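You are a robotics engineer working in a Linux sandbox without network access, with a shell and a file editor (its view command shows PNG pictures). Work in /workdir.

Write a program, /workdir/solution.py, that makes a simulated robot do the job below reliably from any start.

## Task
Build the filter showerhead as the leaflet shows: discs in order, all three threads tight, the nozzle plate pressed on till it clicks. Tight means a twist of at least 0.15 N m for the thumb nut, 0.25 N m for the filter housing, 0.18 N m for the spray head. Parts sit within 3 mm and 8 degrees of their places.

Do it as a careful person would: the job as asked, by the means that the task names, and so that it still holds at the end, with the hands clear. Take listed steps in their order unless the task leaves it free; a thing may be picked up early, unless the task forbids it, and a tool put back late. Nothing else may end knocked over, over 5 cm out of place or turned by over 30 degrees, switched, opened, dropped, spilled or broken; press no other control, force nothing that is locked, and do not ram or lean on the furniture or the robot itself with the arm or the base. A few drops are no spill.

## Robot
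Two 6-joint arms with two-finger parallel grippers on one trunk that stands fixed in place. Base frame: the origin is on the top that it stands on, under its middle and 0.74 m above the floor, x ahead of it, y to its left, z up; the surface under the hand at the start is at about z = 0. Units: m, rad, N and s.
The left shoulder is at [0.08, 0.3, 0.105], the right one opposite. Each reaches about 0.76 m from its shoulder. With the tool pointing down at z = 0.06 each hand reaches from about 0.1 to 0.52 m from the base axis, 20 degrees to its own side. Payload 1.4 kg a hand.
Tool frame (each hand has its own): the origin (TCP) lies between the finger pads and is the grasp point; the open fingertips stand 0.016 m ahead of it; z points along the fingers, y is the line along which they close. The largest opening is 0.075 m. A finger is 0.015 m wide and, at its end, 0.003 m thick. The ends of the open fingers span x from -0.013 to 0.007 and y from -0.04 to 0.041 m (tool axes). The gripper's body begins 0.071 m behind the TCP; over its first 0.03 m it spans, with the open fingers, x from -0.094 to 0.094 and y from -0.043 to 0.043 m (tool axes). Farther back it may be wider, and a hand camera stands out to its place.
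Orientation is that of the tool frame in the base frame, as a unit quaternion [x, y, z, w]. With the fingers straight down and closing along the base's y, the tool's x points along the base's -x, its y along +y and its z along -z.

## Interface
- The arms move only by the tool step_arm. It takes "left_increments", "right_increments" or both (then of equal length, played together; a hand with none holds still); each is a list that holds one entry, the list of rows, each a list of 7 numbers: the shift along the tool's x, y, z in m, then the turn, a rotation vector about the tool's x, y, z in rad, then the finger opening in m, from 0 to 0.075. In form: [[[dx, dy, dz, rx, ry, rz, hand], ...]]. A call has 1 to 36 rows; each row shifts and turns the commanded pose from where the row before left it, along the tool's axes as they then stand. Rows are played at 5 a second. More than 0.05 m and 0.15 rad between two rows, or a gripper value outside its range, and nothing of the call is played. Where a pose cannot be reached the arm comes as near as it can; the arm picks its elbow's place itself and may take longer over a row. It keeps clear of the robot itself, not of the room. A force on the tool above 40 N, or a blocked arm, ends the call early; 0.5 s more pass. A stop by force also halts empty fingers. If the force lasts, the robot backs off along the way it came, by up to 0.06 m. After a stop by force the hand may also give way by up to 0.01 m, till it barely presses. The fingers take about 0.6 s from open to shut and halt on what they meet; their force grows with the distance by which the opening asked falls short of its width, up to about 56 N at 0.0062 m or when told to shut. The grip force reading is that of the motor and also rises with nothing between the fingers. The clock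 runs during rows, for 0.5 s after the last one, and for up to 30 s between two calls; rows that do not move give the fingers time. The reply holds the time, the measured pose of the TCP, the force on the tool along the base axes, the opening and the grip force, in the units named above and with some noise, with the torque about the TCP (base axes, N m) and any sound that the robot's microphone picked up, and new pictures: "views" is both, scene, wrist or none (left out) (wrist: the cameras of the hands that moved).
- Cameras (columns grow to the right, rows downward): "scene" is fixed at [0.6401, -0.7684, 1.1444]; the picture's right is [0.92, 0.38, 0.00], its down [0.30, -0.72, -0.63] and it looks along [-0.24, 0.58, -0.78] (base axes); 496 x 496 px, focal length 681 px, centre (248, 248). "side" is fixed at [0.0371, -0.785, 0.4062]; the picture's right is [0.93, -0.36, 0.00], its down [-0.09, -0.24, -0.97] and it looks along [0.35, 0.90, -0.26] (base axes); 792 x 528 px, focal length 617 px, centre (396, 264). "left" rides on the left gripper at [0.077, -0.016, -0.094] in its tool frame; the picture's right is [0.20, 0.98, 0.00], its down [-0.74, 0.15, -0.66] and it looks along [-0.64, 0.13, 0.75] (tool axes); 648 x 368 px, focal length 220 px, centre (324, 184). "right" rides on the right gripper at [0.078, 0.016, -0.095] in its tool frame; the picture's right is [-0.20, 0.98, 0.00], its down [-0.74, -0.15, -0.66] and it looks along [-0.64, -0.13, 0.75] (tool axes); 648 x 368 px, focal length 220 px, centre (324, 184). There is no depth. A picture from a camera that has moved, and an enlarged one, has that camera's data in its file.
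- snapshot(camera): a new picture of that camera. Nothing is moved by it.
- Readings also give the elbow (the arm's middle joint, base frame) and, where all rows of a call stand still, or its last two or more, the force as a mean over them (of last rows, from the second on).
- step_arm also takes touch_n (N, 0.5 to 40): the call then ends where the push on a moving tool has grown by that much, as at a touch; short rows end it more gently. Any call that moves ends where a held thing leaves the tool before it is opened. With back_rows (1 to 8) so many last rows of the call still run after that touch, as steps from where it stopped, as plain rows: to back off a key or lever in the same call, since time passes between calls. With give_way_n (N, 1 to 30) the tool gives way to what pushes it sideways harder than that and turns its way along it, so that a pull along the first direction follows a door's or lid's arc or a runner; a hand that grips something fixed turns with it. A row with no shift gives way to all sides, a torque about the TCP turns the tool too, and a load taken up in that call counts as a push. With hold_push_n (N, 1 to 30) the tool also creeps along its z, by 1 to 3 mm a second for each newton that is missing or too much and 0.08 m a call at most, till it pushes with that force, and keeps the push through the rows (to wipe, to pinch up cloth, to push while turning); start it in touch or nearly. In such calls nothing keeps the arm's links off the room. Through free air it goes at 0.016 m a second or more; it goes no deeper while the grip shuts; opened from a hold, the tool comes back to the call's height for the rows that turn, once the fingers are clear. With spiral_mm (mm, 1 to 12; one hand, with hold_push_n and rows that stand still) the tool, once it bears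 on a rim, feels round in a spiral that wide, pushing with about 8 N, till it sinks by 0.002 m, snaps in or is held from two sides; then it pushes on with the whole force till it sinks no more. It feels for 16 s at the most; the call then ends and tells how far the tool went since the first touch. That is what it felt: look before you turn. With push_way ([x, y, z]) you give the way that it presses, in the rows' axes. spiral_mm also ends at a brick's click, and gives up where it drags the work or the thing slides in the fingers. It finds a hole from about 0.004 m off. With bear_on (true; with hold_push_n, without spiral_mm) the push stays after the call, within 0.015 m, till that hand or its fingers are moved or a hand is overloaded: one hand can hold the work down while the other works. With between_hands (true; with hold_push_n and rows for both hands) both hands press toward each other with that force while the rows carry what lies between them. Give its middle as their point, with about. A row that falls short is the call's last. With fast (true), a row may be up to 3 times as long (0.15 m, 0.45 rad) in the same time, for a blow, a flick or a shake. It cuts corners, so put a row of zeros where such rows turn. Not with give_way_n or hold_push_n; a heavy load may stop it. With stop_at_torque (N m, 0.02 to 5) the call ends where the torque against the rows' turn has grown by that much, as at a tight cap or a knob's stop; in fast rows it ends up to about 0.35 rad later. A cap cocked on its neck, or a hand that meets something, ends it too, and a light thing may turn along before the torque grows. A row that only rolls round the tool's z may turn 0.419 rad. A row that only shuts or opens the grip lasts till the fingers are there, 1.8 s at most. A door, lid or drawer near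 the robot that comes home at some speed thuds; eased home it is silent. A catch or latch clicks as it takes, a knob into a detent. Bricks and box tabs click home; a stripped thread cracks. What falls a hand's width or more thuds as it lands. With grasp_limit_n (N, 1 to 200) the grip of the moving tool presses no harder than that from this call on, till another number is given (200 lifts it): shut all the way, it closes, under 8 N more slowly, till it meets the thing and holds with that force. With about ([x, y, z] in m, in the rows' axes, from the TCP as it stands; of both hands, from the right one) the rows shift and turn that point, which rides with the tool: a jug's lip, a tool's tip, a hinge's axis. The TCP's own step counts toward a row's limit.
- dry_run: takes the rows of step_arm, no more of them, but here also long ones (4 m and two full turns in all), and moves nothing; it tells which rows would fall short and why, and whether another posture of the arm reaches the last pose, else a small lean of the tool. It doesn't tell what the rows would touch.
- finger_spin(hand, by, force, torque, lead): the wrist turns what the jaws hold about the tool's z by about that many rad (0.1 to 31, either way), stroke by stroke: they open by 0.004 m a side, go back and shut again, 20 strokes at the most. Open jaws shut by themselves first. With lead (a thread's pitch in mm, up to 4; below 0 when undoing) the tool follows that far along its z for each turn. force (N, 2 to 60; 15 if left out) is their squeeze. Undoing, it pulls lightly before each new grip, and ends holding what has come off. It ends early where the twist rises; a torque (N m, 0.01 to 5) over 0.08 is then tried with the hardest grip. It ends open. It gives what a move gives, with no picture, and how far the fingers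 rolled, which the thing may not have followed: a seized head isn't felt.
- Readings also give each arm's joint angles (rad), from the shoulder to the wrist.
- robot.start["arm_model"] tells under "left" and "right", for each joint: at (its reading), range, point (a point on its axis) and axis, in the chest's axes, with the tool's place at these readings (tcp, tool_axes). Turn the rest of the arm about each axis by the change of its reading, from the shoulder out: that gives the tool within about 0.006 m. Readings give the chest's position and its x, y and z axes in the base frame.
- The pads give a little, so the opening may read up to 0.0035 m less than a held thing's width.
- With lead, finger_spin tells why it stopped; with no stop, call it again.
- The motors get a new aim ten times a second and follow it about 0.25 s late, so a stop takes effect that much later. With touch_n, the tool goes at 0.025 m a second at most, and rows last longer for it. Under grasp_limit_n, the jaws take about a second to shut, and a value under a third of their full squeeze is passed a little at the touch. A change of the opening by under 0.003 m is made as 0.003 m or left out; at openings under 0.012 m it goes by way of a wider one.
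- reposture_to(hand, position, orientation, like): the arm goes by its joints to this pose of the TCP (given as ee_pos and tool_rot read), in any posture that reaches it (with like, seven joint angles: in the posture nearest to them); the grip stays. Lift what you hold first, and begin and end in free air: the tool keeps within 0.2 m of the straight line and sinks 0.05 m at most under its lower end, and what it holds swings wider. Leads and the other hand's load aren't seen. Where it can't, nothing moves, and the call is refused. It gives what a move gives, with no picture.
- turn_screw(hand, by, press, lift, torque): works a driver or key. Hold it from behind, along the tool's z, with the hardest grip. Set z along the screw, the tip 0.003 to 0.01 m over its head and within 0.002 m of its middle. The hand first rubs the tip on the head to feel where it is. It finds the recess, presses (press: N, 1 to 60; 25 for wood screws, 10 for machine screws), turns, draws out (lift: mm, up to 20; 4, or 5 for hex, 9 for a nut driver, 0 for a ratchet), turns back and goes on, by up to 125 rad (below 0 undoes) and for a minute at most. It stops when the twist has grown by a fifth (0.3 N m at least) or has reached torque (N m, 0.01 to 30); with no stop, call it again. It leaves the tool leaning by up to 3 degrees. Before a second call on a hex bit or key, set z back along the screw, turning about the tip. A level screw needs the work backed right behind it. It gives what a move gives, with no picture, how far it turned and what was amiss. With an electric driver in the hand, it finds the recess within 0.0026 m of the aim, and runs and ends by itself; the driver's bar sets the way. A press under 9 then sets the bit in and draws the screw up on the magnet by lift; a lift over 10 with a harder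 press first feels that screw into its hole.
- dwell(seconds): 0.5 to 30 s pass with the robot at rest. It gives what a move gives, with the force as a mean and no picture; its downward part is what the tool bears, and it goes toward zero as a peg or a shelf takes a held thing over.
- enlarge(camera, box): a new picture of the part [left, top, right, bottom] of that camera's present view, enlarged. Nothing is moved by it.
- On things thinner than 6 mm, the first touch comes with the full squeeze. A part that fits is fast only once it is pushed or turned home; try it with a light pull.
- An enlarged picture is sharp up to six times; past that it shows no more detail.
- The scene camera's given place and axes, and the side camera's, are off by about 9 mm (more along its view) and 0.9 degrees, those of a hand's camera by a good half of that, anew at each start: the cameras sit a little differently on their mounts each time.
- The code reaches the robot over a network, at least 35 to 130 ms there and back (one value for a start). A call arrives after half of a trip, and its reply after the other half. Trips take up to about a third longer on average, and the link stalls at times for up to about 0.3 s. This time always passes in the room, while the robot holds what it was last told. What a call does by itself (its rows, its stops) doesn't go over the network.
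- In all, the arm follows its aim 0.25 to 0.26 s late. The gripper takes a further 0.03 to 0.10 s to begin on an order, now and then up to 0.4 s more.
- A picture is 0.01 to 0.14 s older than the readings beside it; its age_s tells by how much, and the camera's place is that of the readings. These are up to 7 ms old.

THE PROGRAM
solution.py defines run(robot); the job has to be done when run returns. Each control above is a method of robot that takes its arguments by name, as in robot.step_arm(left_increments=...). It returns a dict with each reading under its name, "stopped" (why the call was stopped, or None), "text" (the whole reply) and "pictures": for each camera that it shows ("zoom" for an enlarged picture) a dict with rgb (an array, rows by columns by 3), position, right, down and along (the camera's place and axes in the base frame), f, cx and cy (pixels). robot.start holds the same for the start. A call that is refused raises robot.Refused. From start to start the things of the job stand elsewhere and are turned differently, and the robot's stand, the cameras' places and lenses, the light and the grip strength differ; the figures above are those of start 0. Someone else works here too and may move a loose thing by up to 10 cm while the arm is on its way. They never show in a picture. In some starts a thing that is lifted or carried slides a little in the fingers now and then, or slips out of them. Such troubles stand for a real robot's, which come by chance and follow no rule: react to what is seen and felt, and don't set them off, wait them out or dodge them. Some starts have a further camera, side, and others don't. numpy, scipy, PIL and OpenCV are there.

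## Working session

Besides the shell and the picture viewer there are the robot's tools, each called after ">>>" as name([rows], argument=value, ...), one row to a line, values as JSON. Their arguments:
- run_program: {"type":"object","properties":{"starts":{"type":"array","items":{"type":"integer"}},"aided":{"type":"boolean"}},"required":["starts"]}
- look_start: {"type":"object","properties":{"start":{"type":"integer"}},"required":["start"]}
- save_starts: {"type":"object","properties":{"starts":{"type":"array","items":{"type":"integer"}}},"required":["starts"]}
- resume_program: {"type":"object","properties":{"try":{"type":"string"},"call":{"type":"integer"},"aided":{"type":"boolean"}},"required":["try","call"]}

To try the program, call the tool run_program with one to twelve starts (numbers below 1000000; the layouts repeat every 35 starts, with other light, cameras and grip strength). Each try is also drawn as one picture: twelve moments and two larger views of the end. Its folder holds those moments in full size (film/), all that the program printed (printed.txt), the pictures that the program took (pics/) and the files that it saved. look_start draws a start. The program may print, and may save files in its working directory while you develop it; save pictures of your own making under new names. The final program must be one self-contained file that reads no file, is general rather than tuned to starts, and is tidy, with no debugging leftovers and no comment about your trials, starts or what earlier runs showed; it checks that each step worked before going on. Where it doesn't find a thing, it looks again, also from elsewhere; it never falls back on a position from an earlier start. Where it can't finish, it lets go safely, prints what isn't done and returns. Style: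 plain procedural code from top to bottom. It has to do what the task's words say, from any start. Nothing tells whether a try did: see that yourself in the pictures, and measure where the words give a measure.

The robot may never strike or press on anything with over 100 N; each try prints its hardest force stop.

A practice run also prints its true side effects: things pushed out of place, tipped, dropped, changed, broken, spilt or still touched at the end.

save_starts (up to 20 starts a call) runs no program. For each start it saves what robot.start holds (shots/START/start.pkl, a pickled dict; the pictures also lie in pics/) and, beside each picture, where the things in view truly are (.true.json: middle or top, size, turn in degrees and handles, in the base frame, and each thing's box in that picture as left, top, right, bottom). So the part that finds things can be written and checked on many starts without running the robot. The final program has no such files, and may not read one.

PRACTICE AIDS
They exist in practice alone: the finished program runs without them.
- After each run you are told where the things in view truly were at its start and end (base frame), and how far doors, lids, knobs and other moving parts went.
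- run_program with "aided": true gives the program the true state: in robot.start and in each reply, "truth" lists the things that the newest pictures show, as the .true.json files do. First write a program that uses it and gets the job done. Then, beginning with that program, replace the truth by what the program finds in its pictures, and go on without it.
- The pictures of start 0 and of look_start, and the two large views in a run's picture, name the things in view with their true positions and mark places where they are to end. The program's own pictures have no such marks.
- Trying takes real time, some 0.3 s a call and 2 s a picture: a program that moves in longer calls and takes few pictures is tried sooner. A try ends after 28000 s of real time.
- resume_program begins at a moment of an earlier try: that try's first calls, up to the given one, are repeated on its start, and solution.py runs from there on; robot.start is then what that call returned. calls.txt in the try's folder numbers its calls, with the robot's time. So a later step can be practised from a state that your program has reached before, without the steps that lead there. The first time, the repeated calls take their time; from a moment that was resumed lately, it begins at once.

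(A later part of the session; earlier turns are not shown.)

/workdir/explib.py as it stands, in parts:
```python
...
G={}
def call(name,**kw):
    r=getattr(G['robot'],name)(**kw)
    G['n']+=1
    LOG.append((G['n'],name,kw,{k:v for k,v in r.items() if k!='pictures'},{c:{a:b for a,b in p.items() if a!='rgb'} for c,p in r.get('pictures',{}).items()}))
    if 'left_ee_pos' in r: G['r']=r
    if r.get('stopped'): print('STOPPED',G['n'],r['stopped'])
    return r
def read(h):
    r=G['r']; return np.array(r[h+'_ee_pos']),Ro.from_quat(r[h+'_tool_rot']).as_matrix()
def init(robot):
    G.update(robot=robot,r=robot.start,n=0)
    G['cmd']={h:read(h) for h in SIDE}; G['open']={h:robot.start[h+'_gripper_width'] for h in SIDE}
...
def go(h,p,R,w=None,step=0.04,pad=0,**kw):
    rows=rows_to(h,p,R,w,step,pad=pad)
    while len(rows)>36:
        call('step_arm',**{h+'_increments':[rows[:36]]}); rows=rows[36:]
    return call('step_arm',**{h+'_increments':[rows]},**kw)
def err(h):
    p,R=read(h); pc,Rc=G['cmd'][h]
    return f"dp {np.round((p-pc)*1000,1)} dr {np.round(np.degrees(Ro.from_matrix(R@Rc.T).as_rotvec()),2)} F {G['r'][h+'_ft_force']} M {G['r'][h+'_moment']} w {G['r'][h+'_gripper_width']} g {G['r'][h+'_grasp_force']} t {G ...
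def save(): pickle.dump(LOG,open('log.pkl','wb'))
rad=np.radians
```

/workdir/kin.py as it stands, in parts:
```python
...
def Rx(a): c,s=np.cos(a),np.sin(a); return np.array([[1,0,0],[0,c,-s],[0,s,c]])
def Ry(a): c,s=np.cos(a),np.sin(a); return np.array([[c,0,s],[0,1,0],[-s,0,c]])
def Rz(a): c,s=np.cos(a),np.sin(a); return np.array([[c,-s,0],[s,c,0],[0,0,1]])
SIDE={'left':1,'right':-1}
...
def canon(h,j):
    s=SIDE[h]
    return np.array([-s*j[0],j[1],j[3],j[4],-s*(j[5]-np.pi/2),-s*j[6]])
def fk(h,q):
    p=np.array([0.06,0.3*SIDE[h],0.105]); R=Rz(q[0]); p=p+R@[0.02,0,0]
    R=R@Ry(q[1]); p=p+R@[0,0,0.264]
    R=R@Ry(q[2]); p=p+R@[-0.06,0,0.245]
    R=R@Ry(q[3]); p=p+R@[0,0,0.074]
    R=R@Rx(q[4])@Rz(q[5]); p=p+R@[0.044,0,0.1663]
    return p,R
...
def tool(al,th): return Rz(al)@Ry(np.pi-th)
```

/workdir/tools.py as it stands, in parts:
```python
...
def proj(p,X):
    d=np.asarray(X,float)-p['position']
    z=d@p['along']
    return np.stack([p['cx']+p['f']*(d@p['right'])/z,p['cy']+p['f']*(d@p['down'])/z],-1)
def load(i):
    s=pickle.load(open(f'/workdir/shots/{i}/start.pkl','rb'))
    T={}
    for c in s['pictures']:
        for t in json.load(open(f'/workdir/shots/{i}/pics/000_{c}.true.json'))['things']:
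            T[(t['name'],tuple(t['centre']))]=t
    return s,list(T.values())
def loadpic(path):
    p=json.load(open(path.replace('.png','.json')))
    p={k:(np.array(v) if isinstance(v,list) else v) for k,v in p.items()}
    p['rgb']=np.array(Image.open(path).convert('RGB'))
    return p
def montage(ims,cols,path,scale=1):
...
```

View /workdir/pics/m.png

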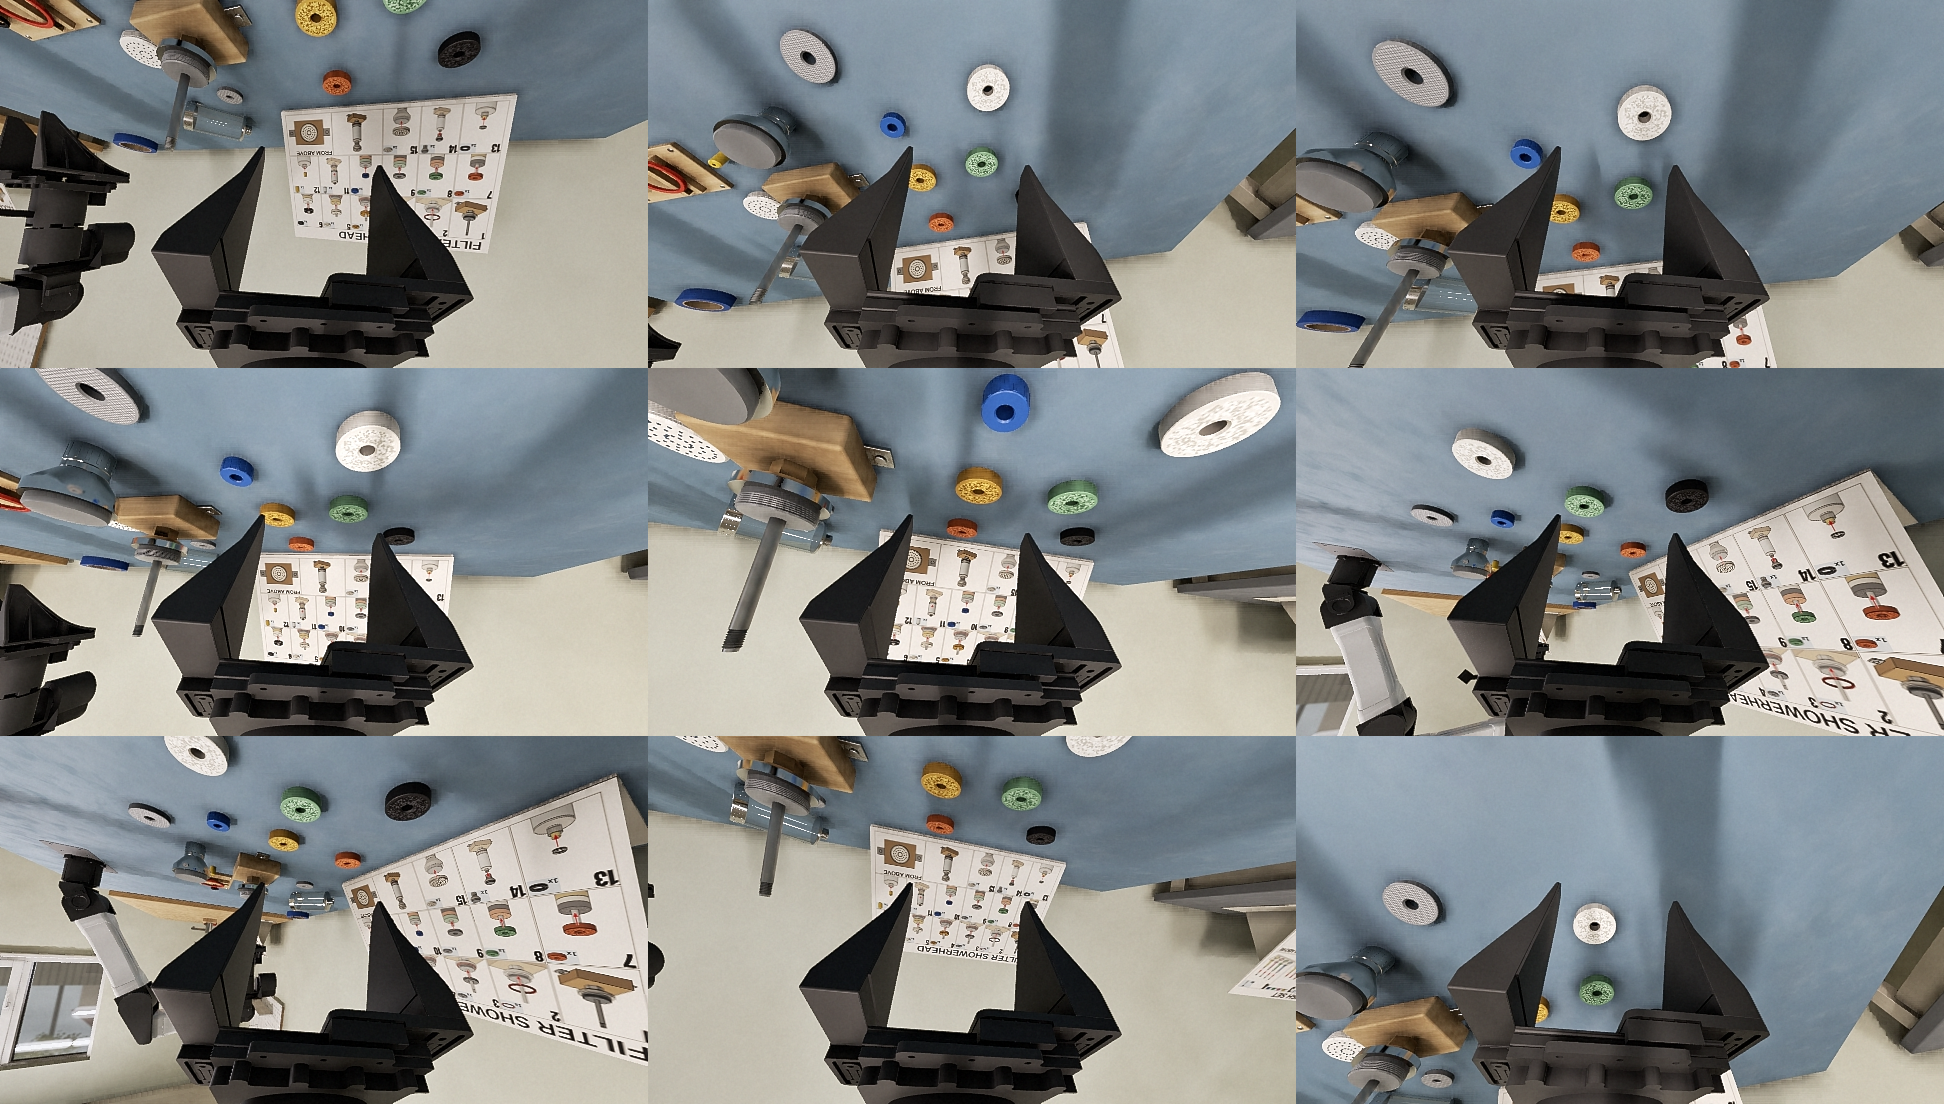

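```bash
cd /workdir; cat > vis.py <<'E'
import numpy as np, cv2
from scipy.spatial.transform import Rotation as Ro
def rot(v): return Ro.from_rotvec(v).as_matrix()
def mkview(p):
    return dict(p=np.array(p['position'],float),R=Ro.from_matrix(np.array([p['right'],p['down'],p['along']]).T).as_matrix(),f=p['f'],c=np.array([p['cx'],p['cy']])-0.5,
                img=cv2.GaussianBlur(np.sqrt(p['rgb'].astype(np.float32)/255),(0,0),0.7),rgb=p['rgb'])
def project(v,X):
    d=(X-v['p'])@v['R']
    return v['c']+v['f']*d[...,:2]/np.maximum(d[...,2:],1e-3)
def frame(ax):
    ax=np.asarray(ax,float); ax=ax/np.linalg.norm(ax)
    x=np.cross([0,1,0] if abs(ax[1])<0.9 else [1,0,0],ax); x/=np.linalg.norm(x)
    return np.array([x,np.cross(ax,x),ax]).T
def hidden(prof,P,C,eps=0.0007):
    a,b=prof[:-1],prof[1:]
    D=C-P; L=np.linalg.norm(D,axis=1,keepdims=True); D=D/L
    dz=b[:,1]-a[:,1]; flat=np.abs(dz)<1e-6
    out=np.zeros(len(P),bool)
    with np.errstate(all='ignore'):
        t=(a[flat,1]-P[:,2:])/D[:,2:]
        r=np.hypot(P[:,:1]+t*D[:,:1],P[:,1:2]+t*D[:,1:2])
        out|=((t>eps)&(t<L)&((r-a[flat,0])*(r-b[flat,0])<0)).any(1)
        a,b=a[~flat],b[~flat]; k=(b[:,0]-a[:,0])/dz[~flat]
        r0=a[:,0]-2e-5+k*(P[:,2:]-a[:,1]); r1=k*D[:,2:]
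        A=D[:,:1]**2+D[:,1:2]**2-r1**2; B=P[:,:1]*D[:,:1]+P[:,1:2]*D[:,1:2]-r0*r1; Cc=P[:,:1]**2+P[:,1:2]**2-r0**2
        s=np.sqrt(B*B-A*Cc)
        for t in ((-B+s)/A,(-B-s)/A):
            z=P[:,2:]+t*D[:,2:]
            out|=((t>eps)&(t<L)&((z-a[:,1])*(z-b[:,1])<0)).any(1)
    return out
def outline(prof,C,gap,rims=None,sides=None):
    P,T,K=[],[],[]
    for i,(r,z) in enumerate(prof):
        if r>0 and (rims is None or i in rims):
            a=np.linspace(0,2*np.pi,max(12,int(2*np.pi*r/gap)),endpoint=False)
            P.append(np.c_[r*np.cos(a),r*np.sin(a),0*a+z]); T.append(np.c_[-np.sin(a),np.cos(a),0*a]); K+=[i]*len(a)
    for i,((r0,z0),(r1,z1)) in enumerate(zip(prof[:-1],prof[1:])):
        if z1-z0>0.002 and (sides is None or i in sides):
            c=(r0+(r1-r0)/(z1-z0)*(C[2]-z0))/np.hypot(C[0],C[1])
            if abs(c)<1:
                n=max(2,int((z1-z0)/gap)); s=(np.arange(n)[:,None]+0.5)/n
                for a in np.arctan2(C[1],C[0])+np.array([1,-1])*np.arccos(c):
                    A=np.array([r0*np.cos(a),r0*np.sin(a),z0]); B=np.array([r1*np.cos(a),r1*np.sin(a),z1])
                    P.append(A+s*(B-A)); T.append(np.tile((B-A)/np.linalg.norm(B-A),(n,1))); K+=[100+i]*n
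    P,T,K=np.vstack(P),np.vstack(T),np.array(K)
    ok=~hidden(prof,P,C)
    return P[ok],T[ok],K[ok]
def strips(v,uv,n,w,step=0.5):
    s=np.arange(-w,w+1e-6,step); t=np.c_[-n[:,1],n[:,0]]
    acc=0
    for k in (-1.5,0,1.5):
        m=(uv[:,None]+k*t[:,None]+s[:,None]*n[:,None]).astype(np.float32)
        acc=acc+cv2.remap(v['img'],m[...,0],m[...,1],cv2.INTER_CUBIC,borderMode=cv2.BORDER_REPLICATE)/3
    return s,np.linalg.norm(np.gradient(acc,step,axis=1),axis=2)
def edges(v,X,T,w):
    uv=project(v,X); t=project(v,X+1e-4*T)-uv; t/=np.linalg.norm(t,axis=1,keepdims=True)+1e-12
    n=np.c_[t[:,1],-t[:,0]]
    s,g=strips(v,uv,n,w+1)
    pk=(g[:,1:-1]>=g[:,:-2])&(g[:,1:-1]>g[:,2:])
    sc=pk*np.sqrt(g[:,1:-1])*np.exp(-0.5*(s[1:-1]/w)**2)
    j=sc.argmax(1)+1; i=np.arange(len(X))
    a,b,c=g[i,j-1],g[i,j],g[i,j+1]
    off=s[j]+0.5*0.5*(a-c)/np.minimum(a-2*b+c,-1e-9)
    h,wd=v['img'].shape[:2]
    ok=pk.any(1)&(uv>2).all(1)&(uv<[wd-3,h-3]).all(1)
    return uv+np.where(ok,off,0)[:,None]*n,n,ok*np.clip(b/0.03,0,1)
def cyl(r,h,ri=0): return np.array([(ri,0),(r,0),(r,h),(ri,h)]+([(ri,0)] if ri else []),float)
def draw(v,X,col=(255,0,0),im=None,k=1):
    if im is None: im=cv2.resize(v['rgb'],None,fx=k,fy=k,interpolation=cv2.INTER_CUBIC)
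    for u in (project(v,X)+0.5)*k-0.5:
        if abs(u).max()<5000: cv2.circle(im,tuple(np.round(u*16).astype(int)),8,col,-1,cv2.LINE_AA,4)
    return im
E
cat > cal1.py <<'E'
from tools import *
from vis import *
from kin import *
from scipy.optimize import least_squares
import glob,sys
np.set_printoptions(precision=2,suppress=True,linewidth=200)
def fingermask(v,h):
    g=v['rgb'].max(2)<100
    n,l=cv2.connectedComponents(g.astype(np.uint8))
    return cv2.dilate((l==l[340,324]).astype(np.uint8),np.ones((7,7)))>0
SH={'disc':cyl(0.023,0.013,0.006),'screen':cyl(0.023,0.008,0.006),'nut':cyl(0.014,0.013,0.0055),'plate':cyl(0.029,0.013)}
def pts(v,T,mask):
    Xs,Ts,I=[],[],[]
    for k,t in enumerate(T):
        sh=SH.get(t['name'].split()[-1])
        if sh is None: continue
        o=np.array([*t['centre'][:2],0]); d=(o-v['p'])@v['R'][:,2]
        if d<0.05: continue
        P,Tn,K=outline(sh,v['p']-o,2.5*d/v['f'])
        uv=project(v,P+o); ok=(uv>2).all(1)&(uv<[645,365]).all(1)
        ok[ok]=~mask[uv[ok,1].astype(int),uv[ok,0].astype(int)]
        Xs.append(P[ok]+o); Ts.append(Tn[ok]); I+=[k]*ok.sum()
    return np.vstack(Xs),np.vstack(Ts),np.array(I)
def solve(p,T):
    v=mkview(p); v0=dict(v); mask=fingermask(v,0)
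    gx=cv2.Sobel(v['img'],-1,1,0)/8; gy=cv2.Sobel(v['img'],-1,0,1)/8
    J=[cv2.GaussianBlur(a.sum(2),(0,0),1.0) for a in (gx*gx,gx*gy,gy*gy)]
    nrm=J[0]+J[2]+0.0008
    A=cv2.GaussianBlur((J[0]-J[2])/nrm*~mask,(0,0),1); B=cv2.GaussianBlur(2*J[1]/nrm*~mask,(0,0),1)
    X,Tn,I=pts(v,T,mask)
    uv=project(v,X); t=project(v,X+1e-4*Tn)-uv; an=2*np.arctan2(-t[:,0],t[:,1])
    def score(x):
        u=project(dict(v0,p=v0['p']+x[:3],R=rot(x[3:])@v0['R']),X).astype(np.float32)[None]
        return (cv2.remap(A,u[...,0],u[...,1],1)[0]*np.cos(an)+cv2.remap(B,u[...,0],u[...,1],1)[0]*np.sin(an)).mean()
    rs=np.random.RandomState(0); sig=np.array([.008]*3+[.04]*3)
    pop=rs.randn(3000,6)*sig; 
    for it in range(7):
        sc=np.array([score(x) for x in pop]); top=pop[np.argsort(-sc)[:30]]
        pop=np.vstack([top,np.repeat(top,25,0)+rs.randn(750,6)*sig*0.3*0.7**it])
    x=top[0]
    for w in (3,3,2,1.5,1.5):
        v=dict(v0,p=v0['p']+x[:3],R=rot(x[3:])@v0['R'])
        X,Tn,I=pts(v,T,mask); E,n,wt=edges(v,X,Tn,w)
        f=lambda x:np.r_[((project(dict(v0,p=v0['p']+x[:3],R=rot(x[3:])@v0['R']),X)-E)*n).sum(1)*wt,x[:3]/0.05]
        r=least_squares(f,x,loss='cauchy',f_scale=0.5); x=r.x
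    return dict(v0,p=v0['p']+x[:3],R=rot(x[3:])@v0['R']),x,np.median(abs(r.fun)),len(set(I)),X,sc.max()
if __name__=='__main__':
    s,T=load(0); ims=[]
    for f in sorted(glob.glob('runs/007_start0/pics/*left.png')):
        v,x,e,n,X,sc=solve(loadpic(f),T)
        print(f[-12:-9],x[:3]*1000,np.degrees(x[3:]),'cam',np.degrees(x[3:])@v['R'],round(e,2),n,round(sc,2)); ims.append(draw(v,X))
    montage([ims[i] for i in (2,7,11,15)],2,'pics/m.png')
E
python3 cal1.py
```

```text
000 [-12.34  -2.47   6.29] [ 2.58 -3.1  -1.02] cam [-3.57  0.82  1.97] 0.25 4 0.7
060 [-14.61  -4.17   8.83] [ 1.34 -3.76  1.28] cam [-3.38  1.47  1.99] 0.22 6 0.56
062 [-12.82  -3.88   5.34] [ 1.44 -4.47 -0.98] cam [-4.2   0.99  2.09] 0.28 7 0.69
063 [-12.85  -4.06   5.51] [ 1.56 -4.42 -0.92] cam [-4.15  1.04  2.13] 0.3 7 0.6
064 [-13.44  -9.3    4.71] [ 1.9  -3.77 -1.1 ] cam [-4.11 -1.48  0.13] 0.36 6 0.73
066 [-8.04 -1.18 11.54] [ 1.02 -4.86 -0.46] cam [-1.75  3.23  3.37] 0.24 7 0.6
067 [-14.25  -3.77   5.74] [ 1.49 -4.15  0.76] cam [-3.86  1.11  1.96] 0.26 8 0.6
069 [-15.32  -9.07   4.39] [ 0.71 -3.92  0.62] cam [-4.02  0.21 -0.03] 0.35 8 0.59
070 [-15.53  -2.17   7.47] [ 2.26 -3.48  0.88] cam [-3.13  1.51  2.43] 0.22 4 0.69
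071 [-12.04  -3.13   8.09] [ 2.27 -3.51 -0.53] cam [-3.14  1.72  2.22] 0.21 4 0.74
073 [-7.18 -0.1  15.53] [ 2.43 -4.18 -0.87] cam [-0.15  3.1   3.8 ] 0.27 5 0.68
074 [-7.03 10.   11.92] [ 3.32 -3.65 -0.14] cam [1.05 1.65 4.54] 0.28 8 0.63
075 [-7.2  13.82  7.77] [ 3.69 -3.27 -0.06] cam [1.68 0.66 4.59] 0.27 9 0.6
077 [-17.12 -12.91   6.34] [ 0.27 -3.65  1.53] cam [-3.83  1.   -0.32] 0.22 7 0.56
078 [-12.87  -2.     6.01] [ 1.98 -4.26 -0.1 ] cam [-3.91  1.24  2.29] 0.31 8 0.58
080 [-9.43 -2.77  4.8 ] [ 1.48 -4.38 -1.43] cam [-4.17  1.38  2.05] 0.34 6 0.6
081 [-11.85  -2.47   5.14] [ 1.34 -4.38 -0.68] cam [-4.13  1.05  1.81] 0.27 7 0.69
```

View /workdir/pics/m.png

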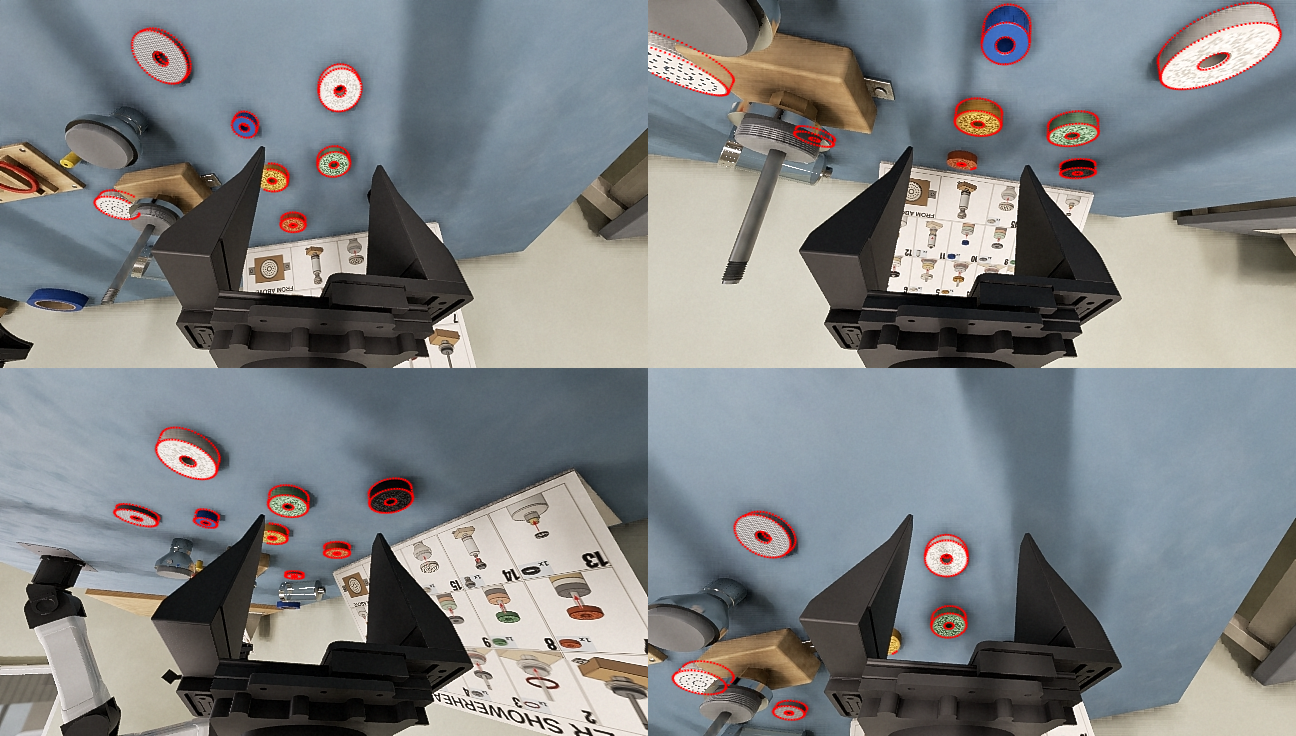

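```bash
cd /workdir; cat > cal2.py <<'E'
from cal1 import *
import pickle,os
def dataset(run,start):
    fn=run+'/cal.pkl'
    if os.path.exists(fn): return pickle.load(open(fn,'rb'))
    s,T=load(start%35); L=pickle.load(open(run+'/log.pkl','rb')); out={}
    for h in SIDE:
        fs=sorted(glob.glob(f'{run}/pics/*_{h}.png'))[1:]
        ls=[l for l in L if h in l[4]]
        assert len(fs)==len(ls)
        out[h]=[]
        for f,l in zip(fs,ls):
            p=loadpic(f)
            try: v,x,e,n,X,sc=solve(p,T)
            except Exception: continue
            v0=mkview(p)
            out[h].append(dict(f=f,r=l[3],p0=v0['p'],R0=v0['R'],p=v['p'],R=v['R'],e=e,n=n,sc=sc))
    pickle.dump(out,open(fn,'wb')); return out
def chain(h,q):
    p=np.array([0.06,0.3*SIDE[h],0.105]); P=[p];A=[np.array([0,0,1.])]; R=Rz(q[0]); p=p+R@[0.02,0,0]
    for i,l in ((1,[0,0,0.264]),(2,[-0.06,0,0.245]),(3,[0,0,0.074])):
        P.append(p);A.append(R[:,1]); R=R@Ry(q[i]); p=p+R@l
    P.append(p);A.append(R[:,0]); R=R@Rx(q[4]); P.append(p);A.append(R[:,2]); R=R@Rz(q[5]); 
    return np.array(P),np.array(A),p+R@[0.044,0,0.1663],R
def torque(h,q):
    P,A,p,R=chain(h,q)
    ms=[(1.47,(P[1]+P[2])/2,1),(0.98,(P[2]+P[3])/2,2),(0.47,(P[3]+P[4])/2,3),(0.4,P[4]+R[:,2]*0.02,4),(0.5,P[4]+R[:,2]*0.08,5)]
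    return np.array([sum(np.cross(c-P[j],[0,0,-9.81*m])@A[j] for m,c,k in ms if k>=j) for j in range(6)])
def fit(h,D,use,verbose=True):
    D=[d for d in D if d['n']>=3 and d['sc']>0.45]
    for d in D:
        d['q']=canon(h,d['r'][h+'_joint angles']); p,R=fk(h,d['q']); d['tau']=torque(h,d['q'])
        d['m']=(R.T@(d['p0']-p),R.T@d['R0'])
    sig=np.array([.05]*6+[.01]*6+[.005]*3+[.01]*3+[0.005]*3+[.01]*3+[.01]*6)*np.repeat(use,6)+1e-9
    def f(x):
        x=x*sig; out=[]
        for d in D:
            p,R=fk(h,d['q']+x[:6]+x[6:12]*d['tau']+x[24:30]*np.tanh(d['tau']/0.05))
            b=np.array([0.06,0.3*SIDE[h],0.0]); Rb=rot(x[21:24]); p=b+x[18:21]+Rb@(p-b); R=Rb@R
            pc=p+R@(d['m'][0]+x[12:15]); Rc=R@rot(x[15:18])@d['m'][1]
            k=d['R'][:,2]*0.25
            out+=[(pc-d['p'])*1000,Ro.from_matrix(Rc@d['R'].T).as_rotvec()*250]
        return np.r_[np.concatenate(out),x/sig]
    r=least_squares(f,np.zeros(30),loss='soft_l1'); x=r.x*sig
    res=r.fun[:-30].reshape(-1,6)
    print(h,len(D),use,'rms mm',np.sqrt((res[:,:3]**2).mean(0)),'deg',np.degrees(np.sqrt((res[:,3:]**2).mean(0))/250))
    if verbose: print('  off',np.degrees(x[:6]),'comp',np.degrees(x[6:12]),'mount',x[12:15]*1000,np.degrees(x[15:18]),'\n  base',x[18:21]*1000,np.degrees(x[21:24]),'play',np.degrees(x[24:]))
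    return x,res,D
if __name__=='__main__':
    D=dataset('runs/007_start0',0)['left']
    for use in ([1,0,0,0,0],[1,0,1,0,0],[1,1,1,0,0],[1,1,1,1,0],[1,1,1,0,1]): x,res,D=fit('left',D,use)
    for d,r in zip(D,res): print(np.degrees(d['q']),d['tau'],r,d['m'][0]*1000)
E
python3 cal2.py
```

```text
left 16 [1, 0, 0, 0, 0] rms mm [4.92 8.25 4.13] deg [0.79 0.66 0.36]
  off [-2.22 -3.95  1.31 -0.59 -3.24 -1.46] comp [-0.  0.  0.  0. -0. -0.] mount [-0. -0. -0.] [-0.  0. -0.] 
  base [ 0. -0. -0.] [ 0. -0. -0.] play [ 0. -0.  0.  0.  0.  0.]
left 16 [1, 0, 1, 0, 0] rms mm [1.85 2.32 2.83] deg [0.43 0.25 0.22]
  off [-1.23 -2.01  2.28 -3.74 -2.52 -0.38] comp [ 0.  0.  0. -0.  0.  0.] mount [  8.15  -5.35 -15.18] [-0.82  0.18  0.07] 
  base [-0. -0.  0.] [ 0. -0. -0.] play [-0.  0.  0.  0. -0.  0.]
left 16 [1, 1, 1, 0, 0] rms mm [2.14 2.62 1.24] deg [0.35 0.13 0.22]
  off [-1.12 -2.66  5.56 -3.47 -2.52 -0.26] comp [ 0.    0.14 -0.81  1.54  0.13 -0.  ] mount [  8.6   -6.05 -13.82] [-0.8   0.13  0.08] 
  base [-0. -0.  0.] [ 0.  0. -0.] play [-0.  0.  0.  0. -0.  0.]
left 16 [1, 1, 1, 1, 0] rms mm [0.61 0.98 0.86] deg [0.11 0.16 0.18]
  off [-0.17 -0.1   0.56 -3.7  -2.73  0.67] comp [-0.    0.03 -0.03  0.73  0.17 -0.  ] mount [  6.74  -0.09 -10.77] [-0.38  0.17  0.01] 
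  base [-13.1   -7.48   3.62] [-0.18 -0.39 -0.01] play [-0. -0.  0.  0.  0.  0.]
left 16 [1, 1, 1, 0, 1] rms mm [2.14 2.63 1.24] deg [0.34 0.12 0.22]
  off [-1.12 -2.59  5.47 -3.45 -2.54 -0.26] comp [ 0.    0.14 -0.81  1.66  0.11 -0.  ] mount [  8.54  -6.07 -13.77] [-0.79  0.11  0.08] 
  base [-0. -0.  0.] [-0. -0.  0.] play [-0.   -0.08  0.1  -0.07  0.02  0.  ]
[-26.81  -6.7   97.52  54.6   -0.7   -1.2 ] [ 0.    4.29  5.22  0.73  0.   -0.  ] [-2.49  3.49 -2.57 -1.67 -0.06 -1.3 ] [ 77.44 -16.49 -93.45]
[-22.8    6.47  91.67  81.59  -0.81  -2.12] [0.   5.49 4.59 0.01 0.01 0.  ] [1.39 0.16 0.73 1.08 0.22 0.78] [ 77.13 -16.67 -93.46]
[-22.29   7.22 105.71  66.29  -0.41  -2.18] [ 0.    5.57  4.56  0.02  0.   -0.  ] [1.42 0.27 0.62 0.79 0.25 0.62] [ 77.18 -16.8  -93.86]
[-15.93   4.98 109.78  65.37  -0.13 -45.21] [ 0.    5.21  4.51 -0.    0.    0.  ] [ 6.5  -1.36  0.83  0.68  0.75  1.22] [ 77.32 -16.83 -93.78]
[-28.59   6.02 108.8   65.6   -0.01  40.62] [ 0.    5.34  4.51 -0.01  0.    0.  ] [-1.18  5.57 -0.51 -0.45 -0.47 -1.78] [ 77.07 -17.02 -93.96]
[-23.2  -19.6  133.1   37.01  -0.99  -2.18] [ 0.    2.49  5.17  0.64  0.01 -0.  ] [ 0.05  2.01 -0.97 -1.31  0.2  -0.01] [ 77.25 -16.76 -94.18]
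[-37.99   5.33 110.7   39.42 -17.6  -33.69] [0.   5.77 5.03 0.53 0.13 0.  ] [ 1.2   0.43  2.26 -1.17  1.12 -0.3 ] [ 76.91 -17.22 -93.92]
[-13.52  11.29 104.91  34.38   2.91   5.39] [ 0.    6.69  5.13  0.64 -0.02 -0.  ] [ 0.52 -2.25  0.61 -1.02  0.55 -0.58] [ 77.3  -16.68 -94.27]
[-14.73  40.62  59.01  79.98   0.1    5.33] [ 0.    9.8   4.6   0.01 -0.   -0.  ] [ 3.   -4.17  0.43  0.79 -0.7  -1.26] [ 77.2  -16.78 -94.08]
[-6.59 20.51 90.81 69.1  -0.13 63.03] [ 0.    7.35  4.55 -0.01  0.    0.  ] [-0.26  2.41  0.36  0.23 -0.27 -0.06] [ 77.14 -16.75 -93.8 ]
[ 7.39 10.89 98.61 63.83 28.69 75.57] [ 0.    6.23  4.72  0.14 -0.22 -0.  ] [-0.19  0.65 -0.33 -0.4   0.36 -0.25] [ 77.09 -16.9  -93.72]
[14.61  9.51 93.62 72.59 44.11 82.51] [ 0.    6.01  4.69  0.09 -0.33  0.  ] [ 0.16 -0.15 -0.83 -0.44  0.71 -0.49] [ 76.94 -16.71 -93.92]
[-44.29 -22.52 124.27  42.63 -29.58 -34.21] [0.   2.26 5.32 0.72 0.19 0.  ] [ 2.94  5.43 -2.08 -3.76 -0.3  -2.01] [ 77.5  -17.   -93.69]
[-14.9  -20.4  115.28  70.42   1.02   4.81] [ 0.    2.09  4.88  0.33 -0.01  0.  ] [-0.23  0.61 -1.84  0.29 -0.6   0.51] [ 77.34 -16.73 -93.85]
[-15.93   6.47 107.77  80.5   -0.93   4.13] [ 0.    5.1   4.2  -0.33  0.01 -0.  ] [-0.14 -1.   -0.06  2.76 -0.37 -0.95] [ 77.62 -17.07 -93.9 ]
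[-22.     6.42  92.42  81.02  -0.01  -1.72] [0.   5.48 4.59 0.   0.   0.  ] [ 0.46 -1.17  0.97  1.85 -0.08 -0.54] [ 77.32 -17.2  -94.11]
```

```bash
cd /workdir; cat > e2.py <<'E'
def run(robot):
    init(robot); h='right'
    S=robot.start['pictures']['side']
    def shot():
        p,R=read(h); c=p+R@[-0.01,0,-0.09]; d=c-S['position']; u=np.array([S['cx'],S['cy']])+S['f']*np.array([d@S['right'],d@S['down']])/(d@S['along'])
        call('enlarge',camera='side',box=[int(u[0]-210),max(0,int(u[1]-140)),int(u[0]+210),max(0,int(u[1]-140))+280])
    go(h,[0.38,-0.3,0.17],tool(0,0))
    go(h,[0.33,-0.34,0.17],tool(rad(-30),0),pad=3); shot()
    go(h,[0.33,-0.34,0.17],tool(rad(-30),0),w=0.0,pad=6); shot()
    go(h,[0.33,-0.34,0.17],tool(rad(-120),0),w=0.075,pad=6); shot()
    go(h,[0.33,-0.34,0.17],tool(rad(-120),0),w=0.0,pad=6); shot()
    for w in (0.0,0.02,0.046,0.06,0.075):
        go(h,*G['cmd'][h],w=w); print(err(h)); call('enlarge',camera='right',box=[216,110,432,232])
    save()
E
cat kin.py explib.py e2.py > solution.py
```

```text
(no output)
```

>>> run_program(starts=[0])

```text
start 0: the program ran to its end; ended at 19 s after 19 calls; force stops 0; side effects: none; picture: runs/008_start0/film.png
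truly, at the start (base frame, m): housing seal middle [0.332, -0.222, 0.019], turned -85.0 degrees; mesh screen middle [0.548, -0.107, 0.004], turned 136.0 degrees; copper filter disc middle [0.422, 0.104, 0.007], turned -140.0 degrees; calcium filter disc middle [0.309, 0.22, 0.007], turned 124.0 degrees; carbon filter disc middle [0.504, 0.269, 0.007], turned 155.0 degrees; clay filter disc middle [0.542, 0.103, 0.007], turned 165.0 degrees; zeolite filter disc middle [0.411, 0.199, 0.007], turned 30.0 degrees; mesh screen middle [0.247, 0.054, 0.004], turned -2.0 degrees; flow limiter middle [0.33, -0.131, 0.01], turned 85.0 degrees; rubber washer middle [0.34, -0.28, 0.02], turned -90.0 degrees; thumb nut middle [0.33, 0.102, 0.007], turned -65.0 degrees; filter housing middle [0.605, -0.172, 0.029], turned 79.0 degrees; spray head middle [0.299, -0.025, 0.031], turned 76.0 degrees; nozzle plate middle [0.427, -0.155, 0.007], turned -76.0 degrees; leaflet middle [0.715, 0.176, 0.133], turned -90.0 degrees
truly, at the end (base frame, m): housing seal middle [0.332, -0.222, 0.019], turned -85.0 degrees; mesh screen middle [0.548, -0.107, 0.004], turned 136.0 degrees; copper filter disc middle [0.422, 0.104, 0.007], turned -140.0 degrees; calcium filter disc middle [0.309, 0.22, 0.007], turned 124.0 degrees; carbon filter disc middle [0.504, 0.269, 0.007], turned 155.0 degrees; clay filter disc middle [0.542, 0.103, 0.007], turned 165.0 degrees; zeolite filter disc middle [0.411, 0.199, 0.007], turned 30.0 degrees; mesh screen middle [0.247, 0.054, 0.004], turned -2.0 degrees; flow limiter middle [0.33, -0.131, 0.01], turned 85.0 degrees; rubber washer middle [0.34, -0.28, 0.02], turned -90.0 degrees; thumb nut middle [0.33, 0.102, 0.007], turned -65.0 degrees; filter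 housing middle [0.605, -0.172, 0.029], turned 79.0 degrees; spray head middle [0.299, -0.025, 0.031], turned 76.0 degrees; nozzle plate middle [0.427, -0.155, 0.007], turned -76.0 degrees; leaflet middle [0.715, 0.176, 0.133], turned -90.0 degrees
dp [  4.3  -0.2 -10.8] dr [ 0.06 -0.1   0.16] F [0.5, 0.1, -0.3] M [-0.03, 0.04, 0.0] w 0.0 g 42.6 t 14.0
dp [  4.2  -0.2 -11.4] dr [0.1  0.06 0.16] F [0.7, -0.5, 0.8] M [0.02, 0.01, -0.02] w 0.02 g 0.1 t 15.1
dp [  4.2  -0.3 -11.4] dr [0.1  0.06 0.16] F [0.1, -0.4, 0.1] M [-0.04, 0.0, 0.02] w 0.0461 g 0.0 t 16.2
dp [  4.2  -0.3 -11.4] dr [0.1  0.06 0.16] F [-0.3, 1.0, 0.1] M [-0.03, 0.0, 0.0] w 0.0601 g 0.0 t 17.4
dp [  4.2  -0.3 -11.4] dr [0.1  0.06 0.16] F [1.4, -0.8, 0.5] M [0.01, 0.02, -0.02] w 0.075 g 0.1 t 18.5
```

```bash
cd /workdir; python3 - <<'E'
from cal1 import *
import pickle
L=[l for l in pickle.load(open('runs/008_start0/log.pkl','rb'))]
fs=sorted(glob.glob('runs/008_start0/pics/*zoom.png'))
last=None;ims=[];k=0
for l in L:
    if 'right_ee_pos' in l[3]: last=l[3]
    if l[1]=='enlarge':
        if k<4:
            v=mkview(loadpic(fs[k])); p=np.array(last['right_ee_pos']); R=Ro.from_quat(last['right_tool_rot']).as_matrix()
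            a,z=np.meshgrid(np.arange(-120,120,0.5)/1000,np.arange(-260,40,0.5)/1000)
            X=p+a[...,None]*R[:,0 if k<2 else 1]+z[...,None]*R[:,2]
            m=project(v,X).astype(np.float32); im=cv2.remap(v['rgb'],m[...,0],m[...,1],2); im=(255*(im/255.)**0.6).astype(np.uint8)
            for i in range(0,600,40): im[i,::3]=(255,255,0) if i!=520 else (255,0,0)
            for i in range(0,480,40): im[::3,i]=(255,255,0) if i!=240 else (255,0,0)
            ims.append(im)
        k+=1
montage(ims,4,'pics/m.png')
montage([(255*(loadpic(f)['rgb']/255.)**0.6).astype(np.uint8) for f in fs[4:]],3,'pics/m2.png')
E
```

```text
(no output)
```

View /workdir/pics/m.png

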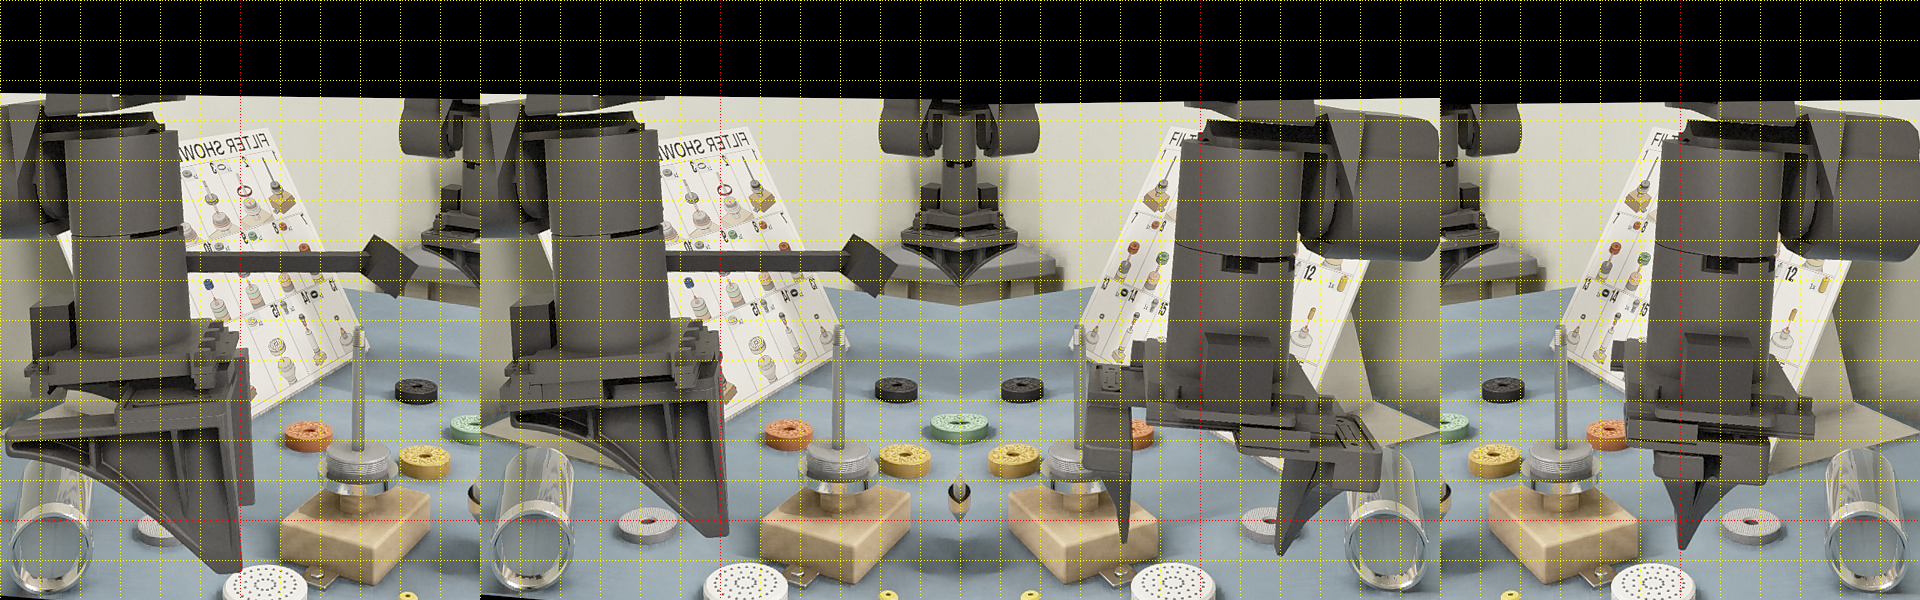

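View /workdir/pics/m2.png

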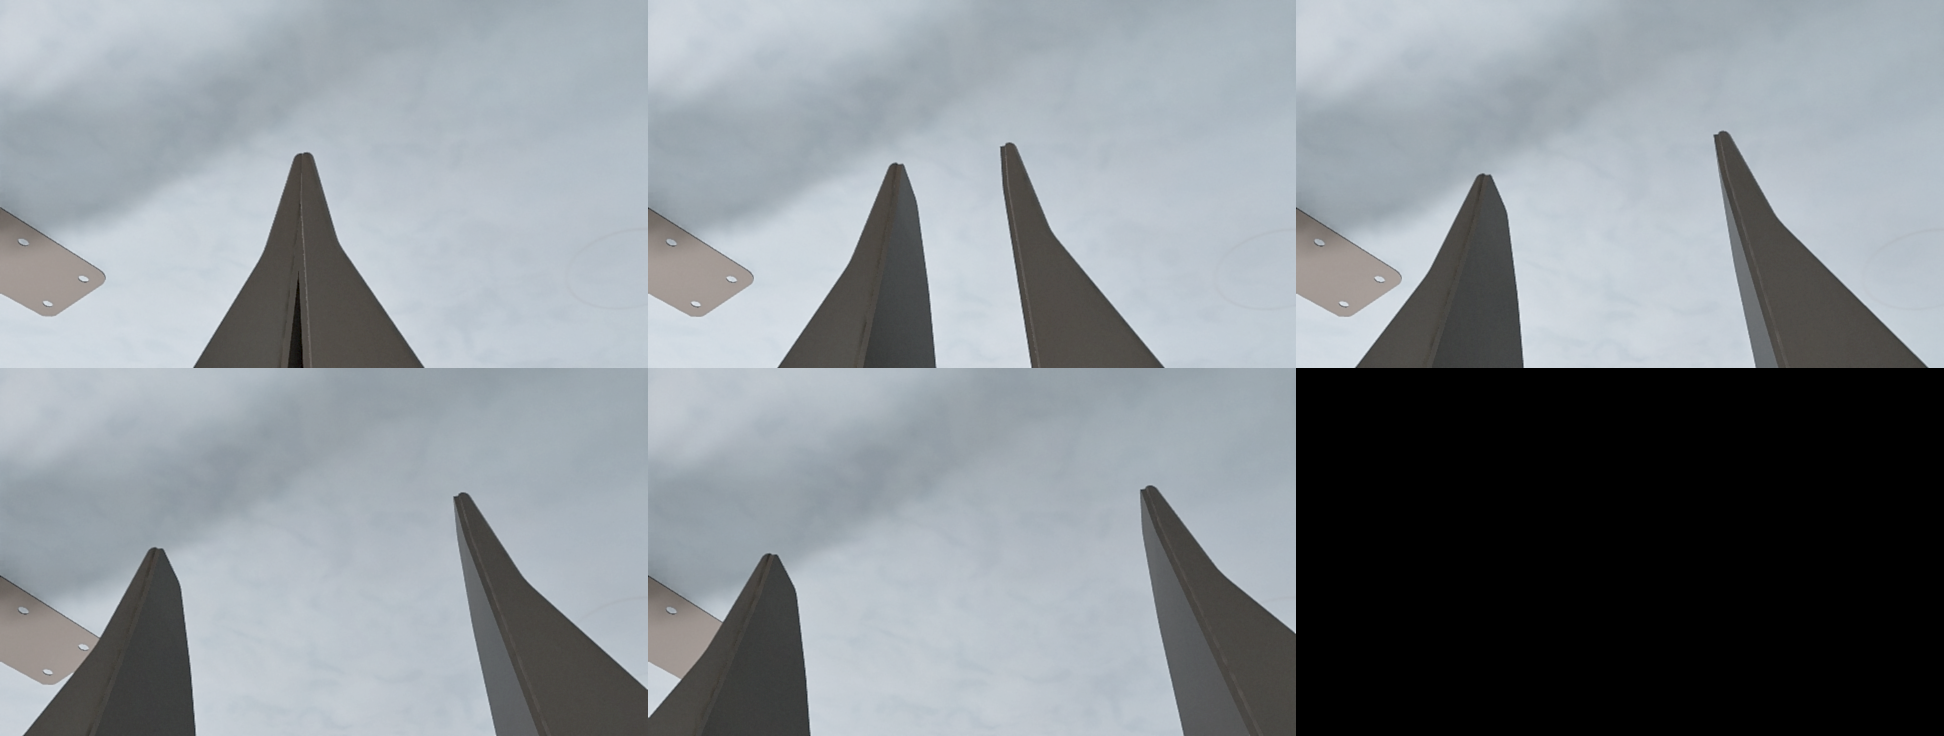

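```bash
cd /workdir
python3 - <<'E'
from cal1 import *
for i in range(0,35,3):
    s,T=load(i); o=[]
    for h in SIDE:
        v=mkview(s['pictures'][h]); q=canon(h,s['arm_model'][h]['at']); p,R=fk(h,q)
        g=v['rgb'].max(2)<75; n,l=cv2.connectedComponents(g.astype(np.uint8)); m=l==l[340,324]
        tips=[]
        for a,b in ((230,320),(330,420)):
            ys,xs=np.nonzero(m[:,a:b]); tips.append((a+xs[ys==ys.min()].mean(),ys.min()))
        o.append(f"{R.T@(v['p']-p)*1000} {(R.T@v['R'])[:,2]} {np.array(tips).ravel()} pred {project(v,p+np.array([[0.007,-0.0375,0.016],[0.007,0.0375,0.016]])@R.T).ravel().round()}")
    print(i,' || '.join(o))
E
```

```text
0 [ 77.47 -16.91 -94.12] [-0.64  0.13  0.75] [261.5 146.  379.  165. ] pred [263. 143. 386. 164.] || [ 76.46  15.41 -96.19] [-0.64 -0.13  0.76] [256.5 172.  382.5 150. ] pred [262. 161. 385. 139.]
3 [ 78.27 -17.09 -95.18] [-0.64  0.13  0.75] [235.  140.  372.5 163. ] pred [264. 143. 386. 164.] || [ 76.47  15.29 -96.27] [-0.64 -0.13  0.75] [261.5 166.  401.  142. ] pred [263. 160. 386. 139.]
6 [ 78.28 -17.15 -95.08] [-0.64  0.13  0.76] [256.5 159.  387.  180. ] pred [264. 143. 386. 165.] || [ 74.04  14.82 -93.27] [-0.64 -0.13  0.76] [266.5 167.  384.  145. ] pred [261. 160. 388. 138.]
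9 [ 78.43 -17.4  -95.17] [-0.64  0.13  0.75] [257.  139.  384.5 162. ] pred [264. 143. 387. 164.] || [ 76.61  15.4  -96.29] [-0.64 -0.13  0.75] [260. 165. 388. 144.] pred [263. 161. 386. 139.]
12 [ 78.32 -17.19 -95.06] [-0.64  0.13  0.75] [258.5 157.  390.  181. ] pred [264. 143. 386. 164.] || [ 76.57  15.17 -96.25] [-0.64 -0.13  0.75] [261.  171.  392.5 148. ] pred [263. 160. 386. 139.]
15 [ 78.46 -17.28 -95.09] [-0.64  0.14  0.75] [255.5 141.  384.5 164. ] pred [264. 143. 386. 164.] || [ 76.44  15.46 -96.28] [-0.64 -0.13  0.75] [273.5 169.  397.  149. ] pred [262. 160. 385. 139.]
18 [ 78.19 -17.09 -94.95] [-0.64  0.13  0.75] [253. 145. 390. 168.] pred [264. 143. 386. 164.] || [ 76.88  15.39 -96.34] [-0.64 -0.13  0.75] [259.  170.  395.5 146. ] pred [263. 161. 386. 139.]
21 [ 78.34 -17.26 -95.22] [-0.64  0.13  0.75] [262.5 139.  389.5 163. ] pred [264. 143. 387. 164.] || [ 76.56  15.42 -96.51] [-0.64 -0.13  0.75] [300. 297. 399. 227.] pred [263. 160. 386. 138.]
24 [ 78.25 -17.14 -95.05] [-0.64  0.13  0.75] [250.5 149.  384.5 171. ] pred [264. 143. 386. 164.] || [ 76.53  15.36 -96.35] [-0.64 -0.13  0.75] [263.5 170.  389.  149. ] pred [263. 160. 386. 139.]
27 [ 78.46 -17.23 -95.1 ] [-0.64  0.13  0.75] [247. 137. 383. 162.] pred [264. 143. 386. 165.] || [ 76.37  15.22 -96.33] [-0.64 -0.13  0.75] [256. 165. 383. 141.] pred [263. 160. 386. 139.]
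30 [ 78.27 -17.19 -95.  ] [-0.64  0.13  0.75] [274.5   0.  374.5   0. ] pred [264. 143. 386. 164.] || [ 76.55  15.12 -96.34] [-0.64 -0.13  0.76] [265. 175. 390. 154.] pred [263. 161. 386. 139.]
33 [ 78.21 -17.19 -95.11] [-0.64  0.14  0.75] [258. 141. 383. 163.] pred [264. 143. 386. 164.] || [ 76.45  15.32 -96.14] [-0.64 -0.13  0.75] [259. 164. 384. 141.] pred [262. 160. 385. 139.]
```

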